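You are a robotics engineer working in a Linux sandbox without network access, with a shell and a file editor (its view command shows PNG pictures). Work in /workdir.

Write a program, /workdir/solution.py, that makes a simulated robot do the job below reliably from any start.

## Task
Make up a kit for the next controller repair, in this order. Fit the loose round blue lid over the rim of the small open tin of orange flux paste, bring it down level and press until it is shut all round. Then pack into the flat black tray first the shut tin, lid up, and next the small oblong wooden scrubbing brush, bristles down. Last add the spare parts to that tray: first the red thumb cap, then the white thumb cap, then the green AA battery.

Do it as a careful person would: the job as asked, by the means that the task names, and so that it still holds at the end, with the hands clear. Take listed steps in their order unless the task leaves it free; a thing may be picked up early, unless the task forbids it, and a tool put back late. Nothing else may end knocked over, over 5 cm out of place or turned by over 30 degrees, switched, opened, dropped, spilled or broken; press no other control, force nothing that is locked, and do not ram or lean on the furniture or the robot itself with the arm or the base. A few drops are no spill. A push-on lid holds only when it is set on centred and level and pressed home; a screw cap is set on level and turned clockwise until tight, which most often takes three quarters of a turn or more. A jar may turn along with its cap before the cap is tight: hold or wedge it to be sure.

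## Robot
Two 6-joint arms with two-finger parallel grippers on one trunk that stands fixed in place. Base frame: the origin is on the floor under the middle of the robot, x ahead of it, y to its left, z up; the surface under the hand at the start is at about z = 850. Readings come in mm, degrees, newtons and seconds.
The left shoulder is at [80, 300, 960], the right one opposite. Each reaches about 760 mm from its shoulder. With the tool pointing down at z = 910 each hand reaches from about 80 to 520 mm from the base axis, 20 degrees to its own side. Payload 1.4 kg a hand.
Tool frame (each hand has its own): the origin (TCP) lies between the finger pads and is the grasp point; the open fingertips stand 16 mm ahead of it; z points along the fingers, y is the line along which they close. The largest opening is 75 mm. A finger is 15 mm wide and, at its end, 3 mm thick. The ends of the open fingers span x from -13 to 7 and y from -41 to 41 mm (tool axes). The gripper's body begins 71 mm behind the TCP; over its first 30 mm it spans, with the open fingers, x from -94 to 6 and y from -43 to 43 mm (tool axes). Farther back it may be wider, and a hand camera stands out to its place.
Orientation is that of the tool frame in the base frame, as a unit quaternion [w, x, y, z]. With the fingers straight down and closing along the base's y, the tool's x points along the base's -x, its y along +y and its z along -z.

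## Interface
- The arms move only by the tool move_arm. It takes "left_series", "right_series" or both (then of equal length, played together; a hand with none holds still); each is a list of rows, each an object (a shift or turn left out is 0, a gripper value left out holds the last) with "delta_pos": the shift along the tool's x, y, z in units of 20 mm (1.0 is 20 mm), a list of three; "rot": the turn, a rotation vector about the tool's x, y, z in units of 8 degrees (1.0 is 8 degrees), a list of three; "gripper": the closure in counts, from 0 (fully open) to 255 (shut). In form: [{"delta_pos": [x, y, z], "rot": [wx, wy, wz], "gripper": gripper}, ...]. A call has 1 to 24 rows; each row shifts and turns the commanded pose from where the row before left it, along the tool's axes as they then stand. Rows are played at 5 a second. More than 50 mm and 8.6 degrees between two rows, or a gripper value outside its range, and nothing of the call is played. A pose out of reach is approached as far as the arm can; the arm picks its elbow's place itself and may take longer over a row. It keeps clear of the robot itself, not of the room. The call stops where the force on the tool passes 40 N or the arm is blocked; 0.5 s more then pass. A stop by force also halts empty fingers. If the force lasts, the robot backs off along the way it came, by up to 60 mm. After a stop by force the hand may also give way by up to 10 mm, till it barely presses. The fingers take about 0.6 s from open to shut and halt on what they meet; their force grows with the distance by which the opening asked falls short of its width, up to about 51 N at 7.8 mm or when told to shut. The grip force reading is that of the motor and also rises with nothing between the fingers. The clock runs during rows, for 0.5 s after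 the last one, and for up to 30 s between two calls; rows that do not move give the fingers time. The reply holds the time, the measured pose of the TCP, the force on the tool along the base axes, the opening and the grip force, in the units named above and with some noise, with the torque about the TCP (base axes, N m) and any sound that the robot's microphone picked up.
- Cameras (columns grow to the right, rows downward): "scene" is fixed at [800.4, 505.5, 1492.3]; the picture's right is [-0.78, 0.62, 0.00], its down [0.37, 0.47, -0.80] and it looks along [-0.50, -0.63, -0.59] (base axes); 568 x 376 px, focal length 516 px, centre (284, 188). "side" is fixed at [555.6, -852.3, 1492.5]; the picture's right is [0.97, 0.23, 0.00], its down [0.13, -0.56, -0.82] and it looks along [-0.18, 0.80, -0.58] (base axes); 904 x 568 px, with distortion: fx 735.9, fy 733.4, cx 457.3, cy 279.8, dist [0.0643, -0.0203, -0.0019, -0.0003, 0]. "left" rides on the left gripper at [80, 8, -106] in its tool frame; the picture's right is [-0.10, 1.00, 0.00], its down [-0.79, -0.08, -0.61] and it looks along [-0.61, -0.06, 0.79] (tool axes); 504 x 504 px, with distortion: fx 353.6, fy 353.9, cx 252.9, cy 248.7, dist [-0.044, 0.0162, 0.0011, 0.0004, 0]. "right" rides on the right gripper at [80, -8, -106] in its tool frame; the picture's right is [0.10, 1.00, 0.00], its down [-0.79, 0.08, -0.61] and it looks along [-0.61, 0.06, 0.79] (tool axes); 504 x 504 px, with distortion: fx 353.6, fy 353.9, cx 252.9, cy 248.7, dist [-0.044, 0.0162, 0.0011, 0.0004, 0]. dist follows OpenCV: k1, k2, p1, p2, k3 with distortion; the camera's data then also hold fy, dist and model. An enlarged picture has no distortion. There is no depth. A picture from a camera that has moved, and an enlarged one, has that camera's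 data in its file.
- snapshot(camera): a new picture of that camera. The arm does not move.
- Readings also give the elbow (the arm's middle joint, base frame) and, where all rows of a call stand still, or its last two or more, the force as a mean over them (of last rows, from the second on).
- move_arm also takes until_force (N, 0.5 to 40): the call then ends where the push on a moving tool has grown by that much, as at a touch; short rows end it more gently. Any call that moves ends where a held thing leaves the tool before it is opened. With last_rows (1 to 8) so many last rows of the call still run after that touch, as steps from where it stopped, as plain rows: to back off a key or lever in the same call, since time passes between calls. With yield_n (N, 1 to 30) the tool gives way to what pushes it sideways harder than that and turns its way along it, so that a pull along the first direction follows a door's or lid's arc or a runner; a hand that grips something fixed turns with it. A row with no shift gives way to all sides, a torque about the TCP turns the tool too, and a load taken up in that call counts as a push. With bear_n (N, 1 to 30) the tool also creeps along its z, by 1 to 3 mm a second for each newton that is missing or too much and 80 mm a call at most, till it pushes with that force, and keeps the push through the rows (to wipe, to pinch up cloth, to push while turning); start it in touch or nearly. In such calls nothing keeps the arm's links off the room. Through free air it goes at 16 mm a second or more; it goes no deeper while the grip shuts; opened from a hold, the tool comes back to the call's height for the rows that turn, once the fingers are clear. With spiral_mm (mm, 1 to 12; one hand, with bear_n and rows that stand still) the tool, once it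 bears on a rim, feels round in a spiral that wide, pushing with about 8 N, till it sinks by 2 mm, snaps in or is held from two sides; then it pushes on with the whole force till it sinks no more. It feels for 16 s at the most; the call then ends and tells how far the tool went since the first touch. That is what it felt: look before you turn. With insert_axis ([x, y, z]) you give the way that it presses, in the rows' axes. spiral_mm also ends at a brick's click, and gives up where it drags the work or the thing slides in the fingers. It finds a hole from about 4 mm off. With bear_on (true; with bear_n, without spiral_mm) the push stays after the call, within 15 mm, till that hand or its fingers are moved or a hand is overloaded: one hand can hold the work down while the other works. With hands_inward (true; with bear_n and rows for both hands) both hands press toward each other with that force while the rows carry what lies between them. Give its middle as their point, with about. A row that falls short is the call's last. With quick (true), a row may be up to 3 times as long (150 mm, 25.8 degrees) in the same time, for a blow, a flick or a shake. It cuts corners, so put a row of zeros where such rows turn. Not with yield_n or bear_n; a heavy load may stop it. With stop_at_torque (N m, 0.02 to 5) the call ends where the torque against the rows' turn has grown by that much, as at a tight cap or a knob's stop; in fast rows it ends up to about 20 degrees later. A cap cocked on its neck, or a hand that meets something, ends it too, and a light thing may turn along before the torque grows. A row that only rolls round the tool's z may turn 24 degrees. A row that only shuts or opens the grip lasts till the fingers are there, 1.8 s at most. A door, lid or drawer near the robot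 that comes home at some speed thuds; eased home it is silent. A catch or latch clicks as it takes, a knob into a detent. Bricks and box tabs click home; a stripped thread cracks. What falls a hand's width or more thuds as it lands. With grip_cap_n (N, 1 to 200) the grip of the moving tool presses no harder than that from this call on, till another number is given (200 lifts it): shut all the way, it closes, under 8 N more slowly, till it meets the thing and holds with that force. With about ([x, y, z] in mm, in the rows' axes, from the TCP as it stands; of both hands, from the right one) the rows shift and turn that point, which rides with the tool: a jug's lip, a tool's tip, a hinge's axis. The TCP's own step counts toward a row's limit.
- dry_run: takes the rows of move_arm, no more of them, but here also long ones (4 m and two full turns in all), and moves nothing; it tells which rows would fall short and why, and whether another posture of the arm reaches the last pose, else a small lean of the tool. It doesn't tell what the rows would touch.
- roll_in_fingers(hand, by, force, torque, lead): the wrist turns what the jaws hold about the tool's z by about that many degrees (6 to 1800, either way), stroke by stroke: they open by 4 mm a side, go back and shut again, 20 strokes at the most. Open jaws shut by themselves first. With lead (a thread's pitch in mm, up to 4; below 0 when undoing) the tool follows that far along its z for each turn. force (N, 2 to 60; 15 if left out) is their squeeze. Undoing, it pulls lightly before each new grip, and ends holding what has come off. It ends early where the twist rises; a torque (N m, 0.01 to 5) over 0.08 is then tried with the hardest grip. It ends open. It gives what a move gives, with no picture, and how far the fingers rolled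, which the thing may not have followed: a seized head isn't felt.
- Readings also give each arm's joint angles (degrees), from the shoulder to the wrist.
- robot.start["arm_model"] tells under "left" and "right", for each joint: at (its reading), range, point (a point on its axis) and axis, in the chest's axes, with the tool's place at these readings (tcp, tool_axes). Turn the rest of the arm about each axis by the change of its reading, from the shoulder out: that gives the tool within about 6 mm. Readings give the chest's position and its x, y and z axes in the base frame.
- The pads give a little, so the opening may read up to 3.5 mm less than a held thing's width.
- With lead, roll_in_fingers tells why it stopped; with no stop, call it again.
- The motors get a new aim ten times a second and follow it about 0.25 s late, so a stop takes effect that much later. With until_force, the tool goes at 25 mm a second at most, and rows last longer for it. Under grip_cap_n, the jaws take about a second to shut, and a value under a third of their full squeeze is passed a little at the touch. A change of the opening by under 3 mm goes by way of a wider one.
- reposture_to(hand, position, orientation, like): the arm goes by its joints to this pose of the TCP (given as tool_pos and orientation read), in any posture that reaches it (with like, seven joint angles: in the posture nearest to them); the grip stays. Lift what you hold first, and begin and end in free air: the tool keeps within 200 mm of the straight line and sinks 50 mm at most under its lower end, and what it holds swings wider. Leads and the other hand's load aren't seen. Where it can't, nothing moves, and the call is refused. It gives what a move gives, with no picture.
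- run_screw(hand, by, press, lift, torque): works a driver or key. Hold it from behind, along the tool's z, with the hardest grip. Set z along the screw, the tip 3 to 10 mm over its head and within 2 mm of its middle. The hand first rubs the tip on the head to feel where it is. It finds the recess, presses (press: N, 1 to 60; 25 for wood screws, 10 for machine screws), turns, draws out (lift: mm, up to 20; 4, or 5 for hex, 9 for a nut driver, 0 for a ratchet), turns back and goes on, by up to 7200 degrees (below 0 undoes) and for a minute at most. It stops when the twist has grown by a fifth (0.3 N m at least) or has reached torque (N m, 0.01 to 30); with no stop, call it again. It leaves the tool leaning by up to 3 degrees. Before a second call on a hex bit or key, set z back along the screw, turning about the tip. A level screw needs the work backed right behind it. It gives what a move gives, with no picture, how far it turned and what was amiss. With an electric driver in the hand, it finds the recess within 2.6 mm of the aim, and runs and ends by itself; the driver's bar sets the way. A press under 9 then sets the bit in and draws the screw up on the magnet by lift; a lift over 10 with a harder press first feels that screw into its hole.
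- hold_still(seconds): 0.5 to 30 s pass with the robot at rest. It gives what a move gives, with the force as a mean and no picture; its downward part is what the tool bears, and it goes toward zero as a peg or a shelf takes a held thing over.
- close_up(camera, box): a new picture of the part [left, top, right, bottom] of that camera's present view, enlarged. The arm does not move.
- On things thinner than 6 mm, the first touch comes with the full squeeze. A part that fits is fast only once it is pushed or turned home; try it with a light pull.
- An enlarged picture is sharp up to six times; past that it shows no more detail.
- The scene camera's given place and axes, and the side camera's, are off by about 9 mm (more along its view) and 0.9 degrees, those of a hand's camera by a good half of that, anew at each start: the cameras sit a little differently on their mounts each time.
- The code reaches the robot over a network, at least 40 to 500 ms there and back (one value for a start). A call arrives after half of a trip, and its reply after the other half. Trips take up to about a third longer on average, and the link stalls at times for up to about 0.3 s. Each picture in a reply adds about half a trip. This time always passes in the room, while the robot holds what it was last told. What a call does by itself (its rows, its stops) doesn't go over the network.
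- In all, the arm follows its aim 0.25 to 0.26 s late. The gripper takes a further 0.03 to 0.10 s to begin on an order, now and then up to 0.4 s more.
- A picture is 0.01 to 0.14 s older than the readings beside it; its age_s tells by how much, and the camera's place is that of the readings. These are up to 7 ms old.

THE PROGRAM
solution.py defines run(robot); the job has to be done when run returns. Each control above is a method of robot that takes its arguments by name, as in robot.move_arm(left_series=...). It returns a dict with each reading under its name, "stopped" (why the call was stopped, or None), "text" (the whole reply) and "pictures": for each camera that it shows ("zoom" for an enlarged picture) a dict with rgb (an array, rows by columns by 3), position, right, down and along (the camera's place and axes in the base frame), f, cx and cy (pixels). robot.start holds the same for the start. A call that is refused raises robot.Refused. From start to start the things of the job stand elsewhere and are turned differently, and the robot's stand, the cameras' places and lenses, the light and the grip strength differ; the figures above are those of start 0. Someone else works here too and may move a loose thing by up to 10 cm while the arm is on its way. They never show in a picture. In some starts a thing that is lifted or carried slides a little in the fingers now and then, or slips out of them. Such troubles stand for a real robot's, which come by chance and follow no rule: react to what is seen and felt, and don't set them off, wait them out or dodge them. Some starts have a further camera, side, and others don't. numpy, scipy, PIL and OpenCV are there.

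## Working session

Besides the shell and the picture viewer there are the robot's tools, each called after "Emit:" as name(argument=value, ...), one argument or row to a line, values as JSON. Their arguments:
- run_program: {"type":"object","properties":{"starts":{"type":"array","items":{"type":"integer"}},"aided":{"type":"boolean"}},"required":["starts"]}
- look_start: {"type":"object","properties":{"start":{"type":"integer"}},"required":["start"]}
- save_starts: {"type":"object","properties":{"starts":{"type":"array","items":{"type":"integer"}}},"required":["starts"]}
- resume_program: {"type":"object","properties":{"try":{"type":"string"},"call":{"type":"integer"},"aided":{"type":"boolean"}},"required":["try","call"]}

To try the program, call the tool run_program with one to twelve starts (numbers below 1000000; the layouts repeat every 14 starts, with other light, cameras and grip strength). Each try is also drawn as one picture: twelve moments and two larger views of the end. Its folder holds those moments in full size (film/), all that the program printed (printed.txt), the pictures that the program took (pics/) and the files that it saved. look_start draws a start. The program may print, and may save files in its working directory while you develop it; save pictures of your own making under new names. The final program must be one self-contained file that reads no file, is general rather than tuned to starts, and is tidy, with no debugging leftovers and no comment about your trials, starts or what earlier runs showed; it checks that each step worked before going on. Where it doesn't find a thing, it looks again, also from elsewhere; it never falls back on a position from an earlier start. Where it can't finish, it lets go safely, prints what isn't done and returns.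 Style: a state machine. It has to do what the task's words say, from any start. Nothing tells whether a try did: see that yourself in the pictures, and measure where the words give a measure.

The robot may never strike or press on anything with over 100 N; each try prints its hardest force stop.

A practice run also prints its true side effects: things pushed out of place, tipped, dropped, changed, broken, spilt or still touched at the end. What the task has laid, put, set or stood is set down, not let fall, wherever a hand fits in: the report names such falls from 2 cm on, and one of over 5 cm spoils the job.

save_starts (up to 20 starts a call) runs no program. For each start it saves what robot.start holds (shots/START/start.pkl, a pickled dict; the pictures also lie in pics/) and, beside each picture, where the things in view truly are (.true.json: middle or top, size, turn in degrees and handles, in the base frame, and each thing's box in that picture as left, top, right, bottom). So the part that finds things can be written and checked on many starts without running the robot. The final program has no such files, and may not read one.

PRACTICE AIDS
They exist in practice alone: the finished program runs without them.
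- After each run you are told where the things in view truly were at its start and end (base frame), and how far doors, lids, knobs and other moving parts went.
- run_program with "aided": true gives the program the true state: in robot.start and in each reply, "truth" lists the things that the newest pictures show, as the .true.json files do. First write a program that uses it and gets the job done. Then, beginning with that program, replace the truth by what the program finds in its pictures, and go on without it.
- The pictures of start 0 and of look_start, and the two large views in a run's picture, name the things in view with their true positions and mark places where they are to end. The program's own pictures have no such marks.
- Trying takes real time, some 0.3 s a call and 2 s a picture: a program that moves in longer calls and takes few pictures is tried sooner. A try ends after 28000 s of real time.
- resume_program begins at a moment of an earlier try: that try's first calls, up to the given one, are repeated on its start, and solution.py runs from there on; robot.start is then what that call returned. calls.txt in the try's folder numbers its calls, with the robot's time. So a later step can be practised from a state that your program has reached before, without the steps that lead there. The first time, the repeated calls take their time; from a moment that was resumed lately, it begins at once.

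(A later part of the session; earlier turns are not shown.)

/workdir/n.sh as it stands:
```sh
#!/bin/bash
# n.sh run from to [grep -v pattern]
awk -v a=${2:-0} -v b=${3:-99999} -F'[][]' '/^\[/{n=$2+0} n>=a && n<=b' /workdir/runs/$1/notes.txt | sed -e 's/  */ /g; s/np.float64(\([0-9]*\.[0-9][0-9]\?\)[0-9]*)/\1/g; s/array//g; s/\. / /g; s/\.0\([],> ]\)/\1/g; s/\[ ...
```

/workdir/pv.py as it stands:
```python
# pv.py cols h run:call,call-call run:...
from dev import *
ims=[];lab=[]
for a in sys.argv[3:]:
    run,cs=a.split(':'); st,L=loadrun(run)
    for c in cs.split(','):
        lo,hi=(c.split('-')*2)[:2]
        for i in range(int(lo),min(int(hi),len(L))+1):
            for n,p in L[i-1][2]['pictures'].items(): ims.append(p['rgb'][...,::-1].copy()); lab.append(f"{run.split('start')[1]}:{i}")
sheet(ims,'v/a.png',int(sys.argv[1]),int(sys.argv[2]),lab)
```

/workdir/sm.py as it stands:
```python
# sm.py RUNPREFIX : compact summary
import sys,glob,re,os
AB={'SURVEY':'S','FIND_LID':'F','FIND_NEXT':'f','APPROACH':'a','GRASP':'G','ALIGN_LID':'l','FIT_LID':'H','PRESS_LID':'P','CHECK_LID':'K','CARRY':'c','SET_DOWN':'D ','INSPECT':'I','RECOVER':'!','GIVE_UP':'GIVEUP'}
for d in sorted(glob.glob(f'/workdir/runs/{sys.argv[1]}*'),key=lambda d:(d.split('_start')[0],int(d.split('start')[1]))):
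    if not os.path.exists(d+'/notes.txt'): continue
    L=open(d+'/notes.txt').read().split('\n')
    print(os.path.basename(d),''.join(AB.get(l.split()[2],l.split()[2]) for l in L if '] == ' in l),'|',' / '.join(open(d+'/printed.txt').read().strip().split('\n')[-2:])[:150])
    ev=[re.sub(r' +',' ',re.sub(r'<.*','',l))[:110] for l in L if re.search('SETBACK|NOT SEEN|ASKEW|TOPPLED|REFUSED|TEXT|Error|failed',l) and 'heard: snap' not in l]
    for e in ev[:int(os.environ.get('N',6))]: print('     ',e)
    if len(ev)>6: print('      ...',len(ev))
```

Emit:
run_program(
  starts=[14,15,16,17,18,19,20,21,22,23,25,27],
  aided=true,
)

```text
start 14: the program ran to its end; ended at 400 s after 242 calls; force stops 0; side effects: none; picture: runs/017_start14/film.png
truly, at the start (base frame, mm): flux tin middle [450.0, -295.0, 859.0], turned -56.0 degrees; board tray top [570.0, -20.0, 852.0], turned -90.0 degrees; board brush middle [559.0, -334.0, 867.0], turned 6.0 degrees; spare thumb cap middle [464.0, 147.0, 859.0], turned -167.0 degrees; spare thumb cap middle [382.0, 129.0, 859.0], turned -121.0 degrees; aa battery middle [308.0, 100.0, 857.0], turned -125.0 degrees; rubber stamp middle [615.0, 335.0, 889.0], turned -90.0 degrees; repair ticket middle [587.0, 450.0, 850.0], turned -90.0 degrees; sponge middle [600.0, 170.0, 866.0]; ink pad middle [700.0, 445.0, 858.0], turned -90.0 degrees; scrap tray middle [720.0, 250.0, 867.0], turned -90.0 degrees; worn joystick module middle [723.0, 272.0, 863.0], turned -90.0 degrees; new joystick module middle [696.0, 160.0, 863.0], turned -90.0 degrees; worn joystick module middle [723.0, 233.0, 863.0], turned -50.0 degrees; tweezers middle [641.0, -668.0, 853.0], turned -90.0 degrees; new joystick module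 middle [696.0, 122.0, 863.0], turned -90.0 degrees
truly, at the end (base frame, mm): flux tin middle [557.0, 5.0, 861.0], turned -26.0 degrees; board tray top [567.0, -21.0, 852.0], turned -91.0 degrees; board brush middle [582.0, -63.0, 869.0], turned 9.0 degrees; spare thumb cap middle [509.0, 23.0, 861.0], turned -178.0 degrees; spare thumb cap middle [498.0, -28.0, 861.0], turned -146.0 degrees; aa battery middle [496.0, -78.0, 859.0], turned -137.0 degrees; repair ticket middle [587.0, 450.0, 850.0], turned -90.0 degrees; rubber stamp middle [615.0, 335.0, 889.0], turned -90.0 degrees; ink pad middle [700.0, 445.0, 858.0], turned -90.0 degrees; tweezers middle [641.0, -668.0, 853.0], turned -90.0 degrees; tweezers leg middle [646.0, -670.0, 853.0], turned to -0.0 degrees (shut 0.0, open 4.0); insulating tape middle [420.0, -90.0, 859.0], turned -90.0 degrees; pry tool middle [666.0, -655.0, 852.0], turned -94.0 degrees; sponge middle [600.0, 170.0, 866.0]
truly, parts that move: tweezers leg turns from 0 (shut) to 4 (open) degrees: -0 at the start, -0 to -0 on the way, -0 at the end; flux remover spray trigger turns from 0 (shut) to 20 (open) degrees: -0 at the start, -0 to -0 on the way, -0 at the end
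The kit is made up.
calls 242 pics 78 cpu 39

start 15: the program ran to its end; ended at 472 s after 246 calls; force stops 0; side effects: none; picture: runs/017_start15/film.png
truly, at the start (base frame, mm): flux tin middle [519.0, -337.0, 859.0], turned -62.0 degrees; board tray top [620.0, -70.0, 852.0], turned -90.0 degrees; board brush middle [690.0, -353.0, 867.0], turned -41.0 degrees; spare thumb cap middle [512.0, 68.0, 859.0], turned -49.0 degrees; spare thumb cap middle [450.0, 26.0, 859.0], turned 134.0 degrees; aa battery middle [352.0, -54.0, 857.0], turned -126.0 degrees; repair ticket middle [637.0, 400.0, 850.0], turned -90.0 degrees; rubber stamp middle [665.0, 285.0, 889.0], turned -90.0 degrees; sponge middle [650.0, 120.0, 866.0]; ink pad middle [750.0, 395.0, 858.0], turned -90.0 degrees; worn joystick module middle [773.0, 222.0, 863.0], turned -90.0 degrees; scrap tray middle [770.0, 200.0, 867.0], turned -90.0 degrees; worn joystick module middle [773.0, 183.0, 863.0], turned -50.0 degrees; new joystick module middle [746.0, 110.0, 863.0], turned -90.0 degrees; flux tin lid middle [470.0, -210.0, 854.0], turned -90.0 degrees; new joystick module middle [746.0, 72.0, 863.0], turned -90.0 degrees
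truly, at the end (base frame, mm): flux tin middle [607.0, -92.0, 861.0], turned -34.0 degrees; board tray top [620.0, -70.0, 852.0], turned -90.0 degrees; board brush middle [650.0, -19.0, 869.0], turned 9.0 degrees; spare thumb cap middle [576.0, -17.0, 861.0], turned -62.0 degrees; spare thumb cap middle [552.0, -116.0, 861.0], turned 112.0 degrees; aa battery middle [563.0, -65.0, 859.0], turned -156.0 degrees; insulating tape middle [470.0, -140.0, 859.0], turned -90.0 degrees; repair ticket middle [637.0, 400.0, 850.0], turned -90.0 degrees
truly, parts that move: tweezers leg turns from 0 (shut) to 4 (open) degrees: -0 at the start, -0 to -0 on the way, -0 at the end; flux remover spray trigger turns from 0 (shut) to 20 (open) degrees: -0 at the start, -0 to -0 on the way, -0 at the end; battery charger right release latch turns from 0 (shut) to 12 (open) degrees: -0 at the start, -0 to -0 on the way, -0 at the end
The kit is made up.
calls 246 pics 80 cpu 37

start 16: the program ran to its end; ended at 450 s after 264 calls; force stops 0; side effects: none; picture: runs/017_start16/film.png
truly, at the start (base frame, mm): flux tin middle [454.0, -277.0, 859.0], turned -33.0 degrees; board tray top [570.0, 30.0, 852.0], turned -90.0 degrees; board brush middle [555.0, -193.0, 867.0], turned 11.0 degrees; spare thumb cap middle [458.0, 177.0, 859.0], turned 23.0 degrees; spare thumb cap middle [309.0, 148.0, 859.0], turned -167.0 degrees; aa battery middle [359.0, 50.0, 857.0], turned 176.0 degrees; sponge middle [600.0, 220.0, 866.0]; rubber stamp middle [615.0, 385.0, 889.0], turned -90.0 degrees; repair ticket middle [587.0, 500.0, 850.0], turned -90.0 degrees; new joystick module middle [696.0, 210.0, 863.0], turned -90.0 degrees; board tray middle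 [570.0, 30.0, 856.0], turned -90.0 degrees; scrap tray middle [720.0, 300.0, 867.0], turned -90.0 degrees; new joystick module middle [696.0, 172.0, 863.0], turned -90.0 degrees; worn joystick module middle [723.0, 283.0, 863.0], turned -50.0 degrees; worn joystick module middle [723.0, 322.0, 863.0], turned -90.0 degrees; new joystick module middle [696.0, 134.0, 863.0], turned -90.0 degrees
truly, at the end (base frame, mm): flux tin middle [540.0, 33.0, 861.0], turned 1.0 degrees; board tray top [570.0, 30.0, 852.0], turned -90.0 degrees; board brush middle [592.0, -14.0, 869.0], turned 28.0 degrees; spare thumb cap middle [505.0, 81.0, 861.0], turned 11.0 degrees; spare thumb cap middle [505.0, -25.0, 861.0], turned 162.0 degrees; aa battery middle [600.0, 84.0, 859.0], turned 157.0 degrees; repair ticket middle [587.0, 500.0, 850.0], turned -90.0 degrees; rubber stamp middle [615.0, 385.0, 889.0], turned -90.0 degrees; tweezers middle [641.0, -618.0, 853.0], turned -90.0 degrees; ink pad middle [700.0, 495.0, 858.0], turned -90.0 degrees; tweezers leg middle [646.0, -620.0, 853.0], turned to -0.0 degrees (shut 0.0, open 4.0); sponge middle [600.0, 220.0, 866.0]; pry tool middle [666.0, -605.0, 852.0], turned -94.0 degrees
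truly, parts that move: flux remover spray trigger turns from 0 (shut) to 20 (open) degrees: -0 at the start, -0 to -0 on the way, -0 at the end; tweezers leg turns from 0 (shut) to 4 (open) degrees: -0 at the start, -0 to -0 on the way, -0 at the end
The kit is made up.
calls 264 pics 81 cpu 39

start 17: the program ran to its end; ended at 434 s after 231 calls; force stops 0; side effects: none; picture: runs/017_start17/film.png
truly, at the start (base frame, mm): flux tin middle [512.0, -178.0, 859.0], turned 131.0 degrees; board tray top [570.0, -20.0, 852.0], turned -90.0 degrees; board brush middle [510.0, -286.0, 867.0], turned 7.0 degrees; spare thumb cap middle [458.0, 118.0, 859.0], turned -40.0 degrees; spare thumb cap middle [368.0, 77.0, 859.0], turned 70.0 degrees; aa battery middle [371.0, 19.0, 857.0], turned -139.0 degrees; flux tin lid middle [420.0, -160.0, 854.0], turned -90.0 degrees; insulating tape middle [420.0, -90.0, 859.0], turned -90.0 degrees; rubber stamp middle [615.0, 335.0, 889.0], turned -90.0 degrees; repair ticket middle [587.0, 450.0, 850.0], turned -90.0 degrees; sponge middle [600.0, 170.0, 866.0]; ink pad middle [700.0, 445.0, 858.0], turned -90.0 degrees; scrap tray middle [720.0, 250.0, 867.0], turned -90.0 degrees; worn joystick module middle [723.0, 272.0, 863.0], turned -90.0 degrees; new joystick module middle [696.0, 160.0, 863.0], turned -90.0 degrees; worn joystick module middle [723.0, 233.0, 863.0], turned -50.0 degrees
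truly, at the end (base frame, mm): flux tin middle [521.0, -32.0, 861.0], turned 145.0 degrees; board tray top [570.0, -20.0, 852.0], turned -90.0 degrees; board brush middle [594.0, -61.0, 869.0], turned 24.0 degrees; spare thumb cap middle [517.0, 34.0, 861.0], turned -60.0 degrees; spare thumb cap middle [503.0, -79.0, 861.0], turned 75.0 degrees; aa battery middle [585.0, 9.0, 859.0], turned -150.0 degrees; repair ticket middle [587.0, 450.0, 850.0], turned -90.0 degrees; rubber stamp middle [615.0, 335.0, 889.0], turned -90.0 degrees; ink pad middle [700.0, 445.0, 858.0], turned -90.0 degrees; tweezers middle [641.0, -668.0, 853.0], turned -90.0 degrees; tweezers leg middle [646.0, -670.0, 853.0], turned to -0.0 degrees (shut 0.0, open 4.0); insulating tape middle [420.0, -90.0, 859.0], turned -90.0 degrees; pry tool middle [666.0, -655.0, 852.0], turned -94.0 degrees; sponge middle [600.0, 170.0, 866.0]
truly, parts that move: tweezers leg turns from 0 (shut) to 4 (open) degrees: -0 at the start, -0 to -0 on the way, -0 at the end; flux remover spray trigger turns from 0 (shut) to 20 (open) degrees: -0 at the start, -0 to -0 on the way, -0 at the end
The kit is made up.
calls 231 pics 78 cpu 41

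start 18: the program ran to its end; ended at 432 s after 261 calls; force stops 0; side effects: none; picture: runs/017_start18/film.png
truly, at the start (base frame, mm): flux tin middle [477.0, -274.0, 859.0], turned 25.0 degrees; board tray top [620.0, -20.0, 852.0], turned -90.0 degrees; board brush middle [659.0, -245.0, 867.0], turned 143.0 degrees; spare thumb cap middle [494.0, 144.0, 859.0], turned -91.0 degrees; spare thumb cap middle [438.0, 111.0, 859.0], turned 124.0 degrees; aa battery middle [393.0, 39.0, 857.0], turned -154.0 degrees; rubber stamp middle [665.0, 335.0, 889.0], turned -90.0 degrees; sponge middle [650.0, 170.0, 866.0]; repair ticket middle [637.0, 450.0, 850.0], turned -90.0 degrees; ink pad middle [750.0, 445.0, 858.0], turned -90.0 degrees; new joystick module middle [746.0, 160.0, 863.0], turned -90.0 degrees; scrap tray middle [770.0, 250.0, 867.0], turned -90.0 degrees; worn joystick module middle [773.0, 272.0, 863.0], turned -90.0 degrees; board tray middle [620.0, -20.0, 856.0], turned -90.0 degrees; new joystick module middle [746.0, 122.0, 863.0], turned -90.0 degrees; tweezers middle [691.0, -668.0, 853.0], turned -90.0 degrees
truly, at the end (base frame, mm): flux tin middle [566.0, -25.0, 861.0], turned 45.0 degrees; board tray top [616.0, -19.0, 852.0], turned -92.0 degrees; board brush middle [635.0, -60.0, 869.0], turned -160.0 degrees; spare thumb cap middle [624.0, -11.0, 861.0], turned -127.0 degrees; spare thumb cap middle [535.0, -74.0, 861.0], turned 100.0 degrees; aa battery middle [610.0, 46.0, 859.0], turned 154.0 degrees; repair ticket middle [637.0, 450.0, 850.0], turned -90.0 degrees; rubber stamp middle [665.0, 335.0, 889.0], turned -90.0 degrees; insulating tape middle [470.0, -90.0, 859.0], turned -90.0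 degrees
truly, parts that move: tweezers leg turns from 0 (shut) to 4 (open) degrees: -0 at the start, -0 to -0 on the way, -0 at the end; flux remover spray trigger turns from 0 (shut) to 20 (open) degrees: -0 at the start, -0 to -0 on the way, -0 at the end; ultrasonic cleaner start button slides from 0 (shut) to 2 (open) mm: -0 at the start, -0 to -0 on the way, -0 at the end
The kit is made up.
calls 261 pics 78 cpu 34

start 19: the program ran to its end; ended at 415 s after 256 calls; force stops 0; side effects: none; picture: runs/017_start19/film.png
truly, at the start (base frame, mm): flux tin middle [541.0, -320.0, 859.0], turned 152.0 degrees; board tray top [610.0, -3.0, 852.0], turned 2.0 degrees; board brush middle [697.0, -262.0, 867.0], turned 19.0 degrees; spare thumb cap middle [562.0, 125.0, 859.0], turned -149.0 degrees; spare thumb cap middle [450.0, 86.0, 859.0], turned -87.0 degrees; aa battery middle [474.0, -3.0, 857.0], turned 144.0 degrees; rubber stamp middle [665.0, 335.0, 889.0], turned -90.0 degrees; repair ticket middle [637.0, 450.0, 850.0], turned -90.0 degrees; sponge middle [650.0, 170.0, 866.0]; ink pad middle [750.0, 445.0, 858.0], turned -90.0 degrees; board tray middle [610.0, -3.0, 856.0], turned 2.0 degrees; scrap tray middle [770.0, 250.0, 867.0], turned -90.0 degrees; worn joystick module middle [773.0, 272.0, 863.0], turned -90.0 degrees; new joystick module middle [746.0, 160.0, 863.0], turned -90.0 degrees; worn joystick module middle [773.0, 233.0, 863.0], turned -50.0 degrees; new joystick module middle [746.0, 122.0, 863.0], turned -90.0 degrees
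truly, at the end (base frame, mm): flux tin middle [565.0, -2.0, 861.0], turned -173.0 degrees; board tray top [610.0, -4.0, 852.0], turned 2.0 degrees; board brush middle [635.0, -33.0, 869.0], turned 25.0 degrees; spare thumb cap middle [548.0, 55.0, 861.0], turned -150.0 degrees; spare thumb cap middle [548.0, -69.0, 861.0], turned -92.0 degrees; aa battery middle [596.0, 56.0, 859.0], turned 154.0 degrees; repair ticket middle [637.0, 450.0, 850.0], turned -90.0 degrees; rubber stamp middle [665.0, 335.0, 889.0], turned -90.0 degrees; insulating tape middle [470.0, -90.0, 859.0], turned -90.0 degrees; tweezers middle [691.0, -668.0, 853.0], turned -90.0 degrees; ink pad middle [750.0, 445.0, 858.0], turned -90.0 degrees
truly, parts that move: tweezers leg turns from 0 (shut) to 4 (open) degrees: -0 at the start, -0 to -0 on the way, -0 at the end; flux remover spray trigger turns from 0 (shut) to 20 (open) degrees: -0 at the start, -0 to -0 on the way, -0 at the end; battery charger right release latch turns from 0 (shut) to 12 (open) degrees: -0 at the start, -0 to -0 on the way, -0 at the end; battery charger left release latch turns from 0 (shut) to 12 (open) degrees: -0 at the start, -0 to -0 on the way, -0 at the end
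The kit is made up.
calls 256 pics 82 cpu 36

start 20: the program ran to its end; ended at 420 s after 259 calls; force stops 0; side effects: none; picture: runs/017_start20/film.png
truly, at the start (base frame, mm): flux tin middle [514.0, -219.0, 859.0], turned -99.0 degrees; board tray top [562.0, 18.0, 852.0], turned 1.0 degrees; board brush middle [696.0, -133.0, 867.0], turned -23.0 degrees; spare thumb cap middle [465.0, 186.0, 859.0], turned 24.0 degrees; spare thumb cap middle [392.0, 154.0, 859.0], turned 153.0 degrees; aa battery middle [322.0, 61.0, 857.0], turned -56.0 degrees; flux tin lid middle [420.0, -110.0, 854.0], turned -90.0 degrees; sponge middle [600.0, 220.0, 866.0]; rubber stamp middle [615.0, 385.0, 889.0], turned -90.0 degrees; insulating tape middle [420.0, -40.0, 859.0], turned -90.0 degrees; repair ticket middle [587.0, 500.0, 850.0], turned -90.0 degrees; new joystick module middle [696.0, 210.0, 863.0], turned -90.0 degrees; scrap tray middle [720.0, 300.0, 867.0], turned -90.0 degrees; worn joystick module middle [723.0, 283.0, 863.0], turned -50.0 degrees; worn joystick module middle [723.0, 322.0, 863.0], turned -90.0 degrees; new joystick module middle [696.0, 172.0, 863.0], turned -90.0 degrees
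truly, at the end (base frame, mm): flux tin middle [516.0, 1.0, 861.0], turned -70.0 degrees; board tray top [562.0, 18.0, 852.0], turned 1.0 degrees; board brush middle [595.0, 13.0, 869.0], turned 60.0 degrees; spare thumb cap middle [502.0, 67.0, 861.0], turned 7.0 degrees; spare thumb cap middle [561.0, -41.0, 861.0], turned 157.0 degrees; aa battery middle [554.0, 85.0, 859.0], turned -25.0 degrees; repair ticket middle [587.0, 500.0, 850.0], turned -90.0 degrees; rubber stamp middle [615.0, 385.0, 889.0], turned -90.0 degrees; tweezers middle [641.0, -618.0, 853.0], turned -90.0 degrees; tweezers leg middle [646.0, -620.0, 853.0], turned to -0.0 degrees (shut 0.0, open 4.0); ink pad middle [700.0, 495.0, 858.0], turned -90.0 degrees; pry tool middle [666.0, -605.0, 852.0], turned -94.0 degrees; sponge middle [600.0, 220.0, 866.0]
truly, parts that move: tweezers leg turns from 0 (shut) to 4 (open) degrees: -0 at the start, -0 to -0 on the way, -0 at the end; flux remover spray trigger turns from 0 (shut) to 20 (open) degrees: -0 at the start, -0 to -0 on the way, -0 at the end; battery charger left release latch turns from 0 (shut) to 12 (open) degrees: -0 at the start, -0 to -0 on the way, -0 at the end
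The kit is made up.
calls 259 pics 84 cpu 42

start 21: the program ran to its end; ended at 491 s after 291 calls; force stops 0; side effects: none; picture: runs/017_start21/film.png
truly, at the start (base frame, mm): flux tin middle [458.0, -204.0, 859.0], turned 44.0 degrees; board tray top [620.0, 30.0, 852.0], turned -90.0 degrees; board brush middle [561.0, -241.0, 867.0], turned 91.0 degrees; spare thumb cap middle [483.0, 181.0, 859.0], turned 72.0 degrees; spare thumb cap middle [399.0, 106.0, 859.0], turned -49.0 degrees; aa battery middle [466.0, 100.0, 857.0], turned -146.0 degrees; flux tin lid middle [470.0, -110.0, 854.0], turned -90.0 degrees; sponge middle [650.0, 220.0, 866.0]; insulating tape middle [470.0, -40.0, 859.0], turned -90.0 degrees; rubber stamp middle [665.0, 385.0, 889.0], turned -90.0 degrees; repair ticket middle [637.0, 500.0, 850.0], turned -90.0 degrees; board tray middle [620.0, 30.0, 856.0], turned -90.0 degrees; new joystick module middle [746.0, 210.0, 863.0], turned -90.0 degrees; new joystick module middle [746.0, 172.0, 863.0], turned -90.0 degrees; scrap tray middle [770.0, 300.0, 867.0], turned -90.0 degrees; worn joystick module middle [773.0, 283.0, 863.0], turned -50.0 degrees
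truly, at the end (base frame, mm): flux tin middle [576.0, 21.0, 861.0], turned 68.0 degrees; board tray top [620.0, 30.0, 852.0], turned -90.0 degrees; board brush middle [651.0, -13.0, 869.0], turned 25.0 degrees; spare thumb cap middle [638.0, 37.0, 861.0], turned 77.0 degrees; spare thumb cap middle [566.0, 81.0, 861.0], turned -72.0 degrees; aa battery middle [626.0, 79.0, 859.0], turned 158.0 degrees; repair ticket middle [637.0, 500.0, 850.0], turned -90.0 degrees; rubber stamp middle [665.0, 385.0, 889.0], turned -90.0 degrees; tweezers middle [691.0, -618.0, 853.0], turned -90.0 degrees; tweezers leg middle [696.0, -620.0, 853.0], turned to -0.0 degrees (shut 0.0, open 4.0); ink pad middle [750.0, 495.0, 858.0], turned -90.0 degrees
truly, parts that move: flux remover spray trigger turns from 0 (shut) to 20 (open) degrees: -0 at the start, -0 to -0 on the way, -0 at the end; tweezers leg turns from 0 (shut) to 4 (open) degrees: -0 at the start, -0 to -0 on the way, -0 at the end
GRASP: the right arm was stopped: stopped in row 7 (right hand): the held thing left the tool; the commanded pose is now the measured one
GRASP: the right arm was stopped: stopped in row 7 (right hand): the held thing left the tool; the commanded pose is now the measured one
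The kit is made up.
calls 291 pics 93 cpu 37

start 22: the program ran to its end; ended at 428 s after 280 calls; force stops 0; side effects: none; picture: runs/017_start22/film.png
truly, at the start (base frame, mm): flux tin middle [514.0, -327.0, 859.0], turned 174.0 degrees; board tray top [620.0, -70.0, 852.0], turned -90.0 degrees; board brush middle [723.0, -351.0, 867.0], turned -129.0 degrees; spare thumb cap middle [576.0, 135.0, 859.0], turned 137.0 degrees; spare thumb cap middle [350.0, 24.0, 859.0], turned 150.0 degrees; aa battery middle [474.0, -70.0, 857.0], turned 31.0 degrees; repair ticket middle [637.0, 400.0, 850.0], turned -90.0 degrees; rubber stamp middle [665.0, 285.0, 889.0], turned -90.0 degrees; sponge middle [650.0, 120.0, 866.0]; ink pad middle [750.0, 395.0, 858.0], turned -90.0 degrees; worn joystick module middle [773.0, 222.0, 863.0], turned -90.0 degrees; scrap tray middle [770.0, 200.0, 867.0], turned -90.0 degrees; worn joystick module middle [773.0, 183.0, 863.0], turned -50.0 degrees; new joystick module middle [746.0, 110.0, 863.0], turned -90.0 degrees; flux tin lid middle [470.0, -210.0, 854.0], turned -90.0 degrees; new joystick module middle [746.0, 72.0, 863.0], turned -90.0 degrees
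truly, at the end (base frame, mm): flux tin middle [574.0, -80.0, 861.0], turned -159.0 degrees; board tray top [620.0, -70.0, 852.0], turned -90.0 degrees; board brush middle [641.0, -21.0, 869.0], turned -167.0 degrees; spare thumb cap middle [555.0, -18.0, 861.0], turned 119.0 degrees; spare thumb cap middle [619.0, -127.0, 861.0], turned 139.0 degrees; aa battery middle [643.0, -92.0, 859.0], turned 21.0 degrees; repair ticket middle [637.0, 400.0, 850.0], turned -90.0 degrees; insulating tape middle [470.0, -140.0, 859.0], turned -90.0 degrees; rubber stamp middle [665.0, 285.0, 889.0], turned -90.0 degrees
truly, parts that move: tweezers leg turns from 0 (shut) to 4 (open) degrees: -0 at the start, -0 to -0 on the way, -0 at the end; flux remover spray trigger turns from 0 (shut) to 20 (open) degrees: -0 at the start, -0 to -0 on the way, -0 at the end; battery charger right release latch turns from 0 (shut) to 12 (open) degrees: -0 at the start, -0 to -0 on the way, -0 at the end
The kit is made up.
calls 280 pics 92 cpu 35

start 23: the program ran to its end; ended at 423 s after 249 calls; force stops 0; side effects: none; picture: runs/017_start23/film.png
truly, at the start (base frame, mm): flux tin middle [520.0, -378.0, 859.0], turned -118.0 degrees; board tray top [651.0, -106.0, 852.0], turned -95.0 degrees; board brush middle [698.0, -350.0, 867.0], turned -156.0 degrees; spare thumb cap middle [477.0, 152.0, 859.0], turned -156.0 degrees; spare thumb cap middle [347.0, 62.0, 859.0], turned -164.0 degrees; aa battery middle [386.0, 12.0, 857.0], turned 172.0 degrees; repair ticket middle [637.0, 400.0, 850.0], turned -90.0 degrees; rubber stamp middle [665.0, 285.0, 889.0], turned -90.0 degrees; sponge middle [650.0, 120.0, 866.0]; ink pad middle [750.0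, 395.0, 858.0], turned -90.0 degrees; worn joystick module middle [773.0, 222.0, 863.0], turned -90.0 degrees; scrap tray middle [770.0, 200.0, 867.0], turned -90.0 degrees; worn joystick module middle [773.0, 183.0, 863.0], turned -50.0 degrees; new joystick module middle [746.0, 110.0, 863.0], turned -90.0 degrees; flux tin lid middle [470.0, -210.0, 854.0], turned -90.0 degrees; new joystick module middle [746.0, 72.0, 863.0], turned -90.0 degrees
truly, at the end (base frame, mm): flux tin middle [601.0, -127.0, 861.0], turned -88.0 degrees; board tray top [651.0, -105.0, 852.0], turned -95.0 degrees; board brush middle [683.0, -137.0, 869.0], turned -151.0 degrees; spare thumb cap middle [711.0, -70.0, 861.0], turned -174.0 degrees; spare thumb cap middle [598.0, -45.0, 861.0], turned -156.0 degrees; aa battery middle [635.0, -71.0, 859.0], turned -173.0 degrees; repair ticket middle [637.0, 400.0, 850.0], turned -90.0 degrees; insulating tape middle [470.0, -140.0, 859.0], turned -90.0 degrees; rubber stamp middle [665.0, 285.0, 889.0], turned -90.0 degrees
truly, parts that move: flux remover spray trigger turns from 0 (shut) to 20 (open) degrees: -0 at the start, -0 to -0 on the way, -0 at the end; tweezers leg turns from 0 (shut) to 4 (open) degrees: -0 at the start, -0 to -0 on the way, -0 at the end; battery charger right release latch turns from 0 (shut) to 12 (open) degrees: -0 at the start, -0 to -0 on the way, -0 at the end; ultrasonic cleaner start button slides from 0 (shut) to 2 (open) mm: -0 at the start, -0 to -0 on the way, -0 at the end
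The kit is made up.
calls 249 pics 78 cpu 33

start 25: the program ran to its end; ended at 501 s after 278 calls; force stops 0; side effects: none; picture: runs/017_start25/film.png
truly, at the start (base frame, mm): flux tin middle [453.0, -259.0, 859.0], turned -123.0 degrees; board tray top [620.0, -20.0, 852.0], turned -90.0 degrees; board brush middle [582.0, -185.0, 867.0], turned -32.0 degrees; spare thumb cap middle [554.0, 120.0, 859.0], turned 86.0 degrees; spare thumb cap middle [362.0, 101.0, 859.0], turned 11.0 degrees; aa battery middle [389.0, -19.0, 857.0], turned 134.0 degrees; flux tin lid middle [470.0, -160.0, 854.0], turned -90.0 degrees; insulating tape middle [470.0, -90.0, 859.0], turned -90.0 degrees; rubber stamp middle [665.0, 335.0, 889.0], turned -90.0 degrees; repair ticket middle [637.0, 450.0, 850.0], turned -90.0 degrees; sponge middle [650.0, 170.0, 866.0]; board tray middle [620.0, -20.0, 856.0], turned -90.0 degrees; ink pad middle [750.0, 445.0, 858.0], turned -90.0 degrees; new joystick module middle [746.0, 160.0, 863.0], turned -90.0 degrees; scrap tray middle [770.0, 250.0, 867.0], turned -90.0 degrees; worn joystick module middle [773.0, 272.0, 863.0], turned -90.0 degrees
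truly, at the end (base frame, mm): flux tin middle [592.0, -8.0, 861.0], turned -100.0 degrees; board tray top [621.0, -19.0, 852.0], turned -90.0 degrees; board brush middle [641.0, -69.0, 869.0], turned 6.0 degrees; spare thumb cap middle [553.0, 33.0, 861.0], turned 78.0 degrees; spare thumb cap middle [552.0, -68.0, 861.0], turned -19.0 degrees; aa battery middle [631.0, 45.0, 859.0], turned 139.0 degrees; repair ticket middle [637.0, 450.0, 850.0], turned -90.0 degrees; rubber stamp middle [665.0, 335.0, 889.0], turned -90.0 degrees; ink pad middle [750.0, 445.0, 858.0], turned -90.0 degrees; insulating tape middle [470.0, -90.0, 859.0], turned -90.0 degrees
truly, parts that move: flux remover spray trigger turns from 0 (shut) to 20 (open) degrees: -0 at the start, -0 to -0 on the way, -0 at the end
The kit is made up.
calls 278 pics 88 cpu 37

start 27: the program ran to its end; ended at 493 s after 288 calls; force stops 0; side effects: none; picture: runs/017_start27/film.png
truly, at the start (base frame, mm): flux tin middle [453.0, -303.0, 859.0], turned -139.0 degrees; board tray top [620.0, -20.0, 852.0], turned -90.0 degrees; board brush middle [744.0, -189.0, 867.0], turned 10.0 degrees; spare thumb cap middle [560.0, 186.0, 859.0], turned -152.0 degrees; spare thumb cap middle [416.0, 121.0, 859.0], turned 100.0 degrees; aa battery middle [354.0, 115.0, 857.0], turned -71.0 degrees; rubber stamp middle [665.0, 335.0, 889.0], turned -90.0 degrees; repair ticket middle [637.0, 450.0, 850.0], turned -90.0 degrees; sponge middle [650.0, 170.0, 866.0]; ink pad middle [750.0, 445.0, 858.0], turned -90.0 degrees; scrap tray middle [770.0, 250.0, 867.0], turned -90.0 degrees; new joystick module middle [746.0, 160.0, 863.0], turned -90.0 degrees; worn joystick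 module middle [773.0, 272.0, 863.0], turned -90.0 degrees; worn joystick module middle [773.0, 233.0, 863.0], turned -50.0 degrees; tweezers middle [691.0, -668.0, 853.0], turned -90.0 degrees; new joystick module middle [746.0, 122.0, 863.0], turned -90.0 degrees
truly, at the end (base frame, mm): flux tin middle [571.0, -32.0, 861.0], turned -107.0 degrees; board tray top [620.0, -20.0, 852.0], turned -90.0 degrees; board brush middle [642.0, -54.0, 869.0], turned 38.0 degrees; spare thumb cap middle [559.0, 25.0, 861.0], turned -171.0 degrees; spare thumb cap middle [553.0, -82.0, 861.0], turned 105.0 degrees; aa battery middle [606.0, 32.0, 859.0], turned -27.0 degrees; repair ticket middle [637.0, 450.0, 850.0], turned -90.0 degrees; rubber stamp middle [665.0, 335.0, 889.0], turned -90.0 degrees; insulating tape middle [470.0, -90.0, 859.0], turned -90.0 degrees; tweezers middle [691.0, -668.0, 853.0], turned -90.0 degrees
truly, parts that move: tweezers leg turns from 0 (shut) to 4 (open) degrees: -0 at the start, -0 to -0 on the way, -0 at the end; flux remover spray trigger turns from 0 (shut) to 20 (open) degrees: -0 at the start, -0 to -0 on the way, -0 at the end; ultrasonic cleaner start button slides from 0 (shut) to 2 (open) mm: -0 at the start, -0 to -0 on the way, -0 at the end; battery charger left release latch turns from 0 (shut) to 12 (open) degrees: -0 at the start, -0 to -0 on the way, -0 at the end
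The kit is made up.
calls 288 pics 88 cpu 40
```

```bash
cd /workdir; python3 sm.py 017
```

```text
017_start14 SFaGlHPKfaGcD ffaGcD ffaGcD ffaGcD ffaaGcD ffI | The kit is made up. / calls 242 pics 78 cpu 39
017_start15 SFaGlHPKfaGcD ffaGcD ffaaaGcD ffaGcD ffaGcD ffI | The kit is made up. / calls 246 pics 80 cpu 37
017_start16 SFaaGlHPKfaGccD ffaGcD ffaGcD ffaaGcD ffaGcD ffI | The kit is made up. / calls 264 pics 81 cpu 39
017_start17 SFaGlHPKfaGcD ffaGcD ffaGcD ffaaGcD ffaGcD ffI | The kit is made up. / calls 231 pics 78 cpu 41
017_start18 SFaGlHPKfaGcD ffaGcD ffaGcD ffaGcD ffaaGcD ffI | The kit is made up. / calls 261 pics 78 cpu 34
017_start19 SFaGlHPKfaGcD ffaaGcD ffaGcD ffaaGcD ffaaGcD ffI | The kit is made up. / calls 256 pics 82 cpu 36
017_start20 SFaGlHPKfaGccD ffaGcD ffaaGcD ffaaGcD ffaGcD ffI | The kit is made up. / calls 259 pics 84 cpu 42
      [120] examine failed brush [579.5 390.4 -0.8 93.7] 
      [121] examine failed brush [556.9 211.3 -4.5 98.6] 
      [122] examine failed brush [555.9 193.7 3.7 110. ] 
017_start21 SFaGlHPlHPKfaGcD ffaG!faG!faGcD ffaGcD ffaGcD ffaGcD ffI | The kit is made up. / calls 291 pics 93 cpu 37
      [128] TEXT stopped in row 7 (right hand): the held thing left the tool; the commanded pose is now the measured
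      [128] SETBACK the right arm was stopped: stopped in row 7 (right hand): the held thing left the tool; the comm
      [142] TEXT stopped in row 7 (right hand): the held thing left the tool; the commanded pose is now the measured
      [142] SETBACK the right arm was stopped: stopped in row 7 (right hand): the held thing left the tool; the comm
017_start22 SFaGlHPlHPKfaGcD ffaGcD ffaaGcD ffaaGcD ffaGcD ffI | The kit is made up. / calls 280 pics 92 cpu 35
      [35] examine failed open tin [ 625. -483. -1.6 -0. ] 
      [36] examine failed open tin [ 636.5 -475.6 -5.6 0. ] 
      [58] examine failed open tin [ 622.5 -481.3 -3. -0. ] 
      [59] examine failed open tin [ 635.8 -493.7 -8.6 -0. ] 
017_start23 SFaGlHPKfaGcD ffaGcD ffaGcD ffaGcD ffaaGcD ffI | The kit is made up. / calls 249 pics 78 cpu 33
017_start25 SFaGlHPlHPKfaGcD ffaGcD ffaGcD ffaaGcD ffaaGcD ffI | The kit is made up. / calls 278 pics 88 cpu 37
      [35] examine failed open tin [ 648.3 -180.3 -1.6 0. ] 
017_start27 SFaGlHPKfaGcD ffaGcD faaGcD ffaGcD ffaaGcD ffaGcD ffI | The kit is made up. / calls 288 pics 88 cpu 40
      [124] seen brush [679.2 -16.9 -8.2 43.2] ASKEW 0 
```

```bash
cd /workdir; W=175 ./n.sh 017_start21 120 160 'calib|move|TEXT|==' | sed 's/the right arm was.*one//'; for s in 21 22 25; do echo "-- $s"; W=140 ./n.sh 017_start$s 30 56 | grep -E 'hook|press' | head -7| sed 's/yaw [-0-9]* //g'; done; W=170 ./n.sh 017_start27 100 126 'move|grip|plan'
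```

```text
[126] grip 0 25 -> 35.40 [575.8 -248.3 19.8 75.2 50 0]
[127] load (([2.3 5.2 -0.6 -0  -0.4 -0.7]) 0.12 ([578.2 -241.8 -1  74.4]) 0.4) <brush@127 [563 -237 867] yaw 77 tilt 0 z [850 884]>
[128] SETBACK  <brush@128 [561 -239 867] yaw 
[130] grip 75.00 30 -> 74.80 [574.1 -248 64.4 75.2 49.8 0.6]
[133] seen brush [574.2 -241.9 0 74.8] <brush@133 [561 -239 867] yaw 76 tilt 0 z [850 884]>
[133] plan 34.93 [('right' 50 19) ('left' 30 2) ('left' 40 5) ('left' 45 9)] [0 0 22.9 -0 50 0]
[136] seen brush [574.2 -243.1 0 75.4] <brush@136 [561 -239 867] yaw 76 tilt 0 z [850 884]>
[137] grip 69.60 30 -> 69.90 [573.2 -241.4 59.3 75 49.5 0.2]
[140] grip 0 25 -> 35.40 [573.2 -243.1 17.9 75.7 50.5 0.2]
[141] load (([0.1 0.8 0.2 0.7 -0.2 -0.4]) 0.41 ([573.5 -242.3 0  75.3]) 0.8) <brush@141 [560 -238 867] yaw 76 tilt 0 z [850 884]>
[142] SETBACK  <brush@142 [559 -239 867] yaw 
[144] grip 75.00 30 -> 75.20 [572 -242.7 60.6 75.9 50.4 0.5]
[147] seen brush [571.1 -241.8 0 75.2] <brush@147 [559 -239 867] yaw 76 tilt 0 z [850 884]>
[147] plan 34.96 [('right' 50 19) ('left' 30 2) ('left' 40 5) ('left' 45 9)] [0 0 22.9 -0 50 0]
[150] seen brush [571.5 -242.7 0 75.7] <brush@150 [559 -239 867] yaw 76 tilt 0 z [850 884]>
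[151] grip 69.60 30 -> 70.10 [571.5 -242.4 61 75 49.5 -0]
[157] grip 0 25 -> 35.60 [570.9 -242.1 20.5 75.4 50 0.4]
[158] load None <brush@158 [558 -238 867] yaw 76 tilt 0 z [850 884]>
-- 21
[41] hook above <lid@41 [457 -199 882] tilt 12 z [869 896]> <tin@41 [458 -204 859] tilt 0 z [850 868]>
[44] hook down <lid@44 [460 -198 878] tilt 12 z [865 891]> <tin@44 [458 -204 859] tilt 0 z [850 868]>
[45] hook <lid@45 [460 -205 877] tilt 12 z [864 890]> <tin@45 [458 -207 859] tilt 0 z [850 868]>
[46] hook <lid@46 [462 -211 873] tilt 4 z [867 880]> <tin@46 [460 -211 859] tilt 0 z [850 868]>
[47] hook <lid@47 [463 -214 872] tilt 1 z [868 876]> <tin@47 [460 -211 859] tilt 0 z [850 868]>
[48] press 8 [478.9 -218.6 23.3 14.3 25.7 1.2] False <lid@48 [464 -215 872] tilt 1 z [867 876]> <tin@48 [460 -211 859] tilt 
[50] press 19 [479.9 -217.6 22.8 13.9 26 1.6] False <lid@50 [465 -215 871] tilt 2 z [866 876]> <tin@50 [460 -211 859] tilt 0
-- 22
[41] hook above <lid@41 [515 -322 884] tilt 12 z [871 897]> <tin@41 [514 -327 859] tilt 0 z [850 868]>
[43] hook down <lid@43 [515 -322 875] tilt 12 z [861 888]> <tin@43 [514 -327 859] tilt 0 z [850 868]>
[44] hook <lid@44 [515 -329 875] tilt 12 z [862 888]> <tin@44 [515 -331 859] tilt 0 z [850 868]>
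[45] hook <lid@45 [516 -333 873] tilt 3 z [866 879]> <tin@45 [515 -333 859] tilt 0 z [850 868]>
[46] hook <lid@46 [516 -336 872] tilt 1 z [867 877]> <tin@46 [515 -335 859] tilt 0 z [850 868]>
[47] press 8 [515.1 -334.1 23.5 3.4 25.1 1] False <lid@47 [516 -336 871] tilt 1 z [867 876]> <tin@47 [515 -335 859] tilt 0 
[49] press 19 [515 -334.5 22.5 3.5 25 1.4] False <lid@49 [516 -337 871] tilt 3 z [865 877]> <tin@49 [516 -335 859] tilt 0 z
-- 25
[42] hook above <lid@42 [454 -264 883] tilt 12 z [870 896]> <tin@42 [453 -259 859] tilt 0 z [850 868]>
[45] hook down <lid@45 [454 -265 874] tilt 12 z [861 887]> <tin@45 [453 -259 859] tilt 0 z [850 868]>
[46] hook <lid@46 [453 -258 876] tilt 12 z [863 889]> <tin@46 [453 -257 859] tilt 0 z [850 868]>
[47] hook <lid@47 [454 -251 873] tilt 4 z [866 880]> <tin@47 [454 -250 859] tilt 0 z [850 868]>
[48] hook <lid@48 [454 -250 872] tilt 0 z [867 876]> <tin@48 [454 -250 859] tilt 0 z [850 868]>
[49] press 8 [460.3 -245.1 24.1 8.4 25.9 -0.7] False <lid@49 [455 -249 871] tilt 2 z [865 877]> <tin@49 [454 -250 859] til
[51] press 19 [461.1 -245.1 23.6 8.3 26.1 -1] False <lid@51 [456 -248 871] tilt 5 z [863 878]> <tin@51 [454 -250 859] tilt
[104] load (([-1.8 -0.6 -0.5 -0.1 -0.8 0.3]) 0.19 ([744  -181.5 -0.3 11.3]) 0.9) <brush@104 [745 -188 867] yaw 10 tilt 0 z [850 884]>
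[107] load None <brush@107 [744 -189 904] yaw 10 tilt 1 z [887 922]>
[107] == CARRY brush
[110] tray [617.3 -6.8 0 93] [0.2 0.8 0.6 0.6] wide [618.7 -5.3 0 2] [0.5 0.6 0.3 0.9] <tray@110 [620 -20 856] yaw -90 tilt 0 z [850 862]>
[110] == SET_DOWN brush
[110] slot [656.9 -31.3 2 39.5]
[112] load None <brush@112 [659 -36 913] yaw 38 tilt 1 z [895 931]>
[116] down [657.6 -30.5 2.6 39.7] <brush@116 [659 -36 869] yaw 38 tilt 0 z [852 886]>
[120] == FIND_NEXT brush
[124] calib brush new [0 0 10.2 -0.2 -0.1] chi 54.89 mis 0.99
[124] seen brush [679.2 -16.9 -8.2 43.2] ASKEW 0 <brush@124 [659 -36 869] yaw 38 tilt 0 z [852 886]>
[124] == APPROACH brush
```

```bash
cd /workdir; cat > e17.py <<'E'
import glob,numpy as np,re,sys
np.set_printoptions(suppress=True,precision=1,linewidth=200,sign=' ')
A=[]
for d in sorted(sum((glob.glob(f'runs/{a}*') for a in sys.argv[1:]),[])):
    cur=None
    for l in open(d+'/notes.txt'):
        if 'hook above' in l: cur=[]; A.append((d[5:],cur,[]))
        if cur is not None and re.search(r'\]\s+(hook|press)',l):
            lid,tin=[np.array(eval(x)) for x in re.findall(r'@\d+ (\[.*?\])',l)]
            cur.append((lid,tin)); A[-1][2].append('True' in l)
R=[]
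for d,cur,ok in A:
    lid,tin=cur[0]; rad=tin[:2]-[60,-300]; rad/=np.linalg.norm(rad); dr=np.array([-rad[1],rad[0]]); dr*=np.sign(dr@(tin-lid)[:2])
    v=np.array([[(l-t)[:2]@rad,(l-t)[:2]@dr,l[2]-850,(t-tin)[:2]@dr] for l,t in cur[:6]]); R.append((any(ok),v))
    if not any(ok): print(d,any(ok),'rad',v[:,0],'drag',v[:,1])
for ok in (True,False):
    v=np.array([x for o,x in R if o==ok]); print(ok,len(v))
    if len(v): print(np.c_[v.mean(0).T,v.std(0).T])
E
python3 e17.py 016 017; python3 pv.py 4 350 017_start27:123,124 017_start20:119,123
```

```text
017_start21 False rad [ 0.2  3.4  2.4  1.9  2.2  3. ] drag [-5.1 -5.4 -1.5  0.5  3.6  4.8]
017_start22 False rad [ 0.7  0.7 -0.1  1.   1.1  1.1] drag [-5.1 -5.1 -2.  -0.1  0.9  0.9]
017_start25 False rad [ 0.5  0.4 -0.1 -0.1  0.   1.1] drag [-5.1 -6.1 -1.  -1.   0.   0.9]
True 20
[[ 0.6  0.5  0.3  0.1  0.   0.2  0.9  1.2  0.5  0.2  0.2  0.5]
 [-6.1 -6.7 -1.6 -0.6  0.   0.2  1.4  1.2  0.5  0.5  0.3  0.4]
 [32.7 25.4 24.2 21.1 20.6 18.5  1.   1.4  1.2  0.9  1.4  1.1]
 [ 0.   0.   2.9  8.1  9.5  9.8  0.   0.   1.1  1.4  1.3  1.4]]
False 3
[[ 0.5  1.5  0.7  0.9  1.1  1.7  0.2  1.3  1.2  0.8  0.9  0.9]
 [-5.1 -5.5 -1.5 -0.2  1.5  2.2  0.   0.4  0.4  0.6  1.5  1.8]
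 [33.  25.7 26.  23.  22.  21.3  0.8  1.7  0.8  0.   0.   0.5]
 [ 0.   0.   2.9  7.4  8.   8.   0.   0.   0.8  1.2  0.6  0.6]]
```

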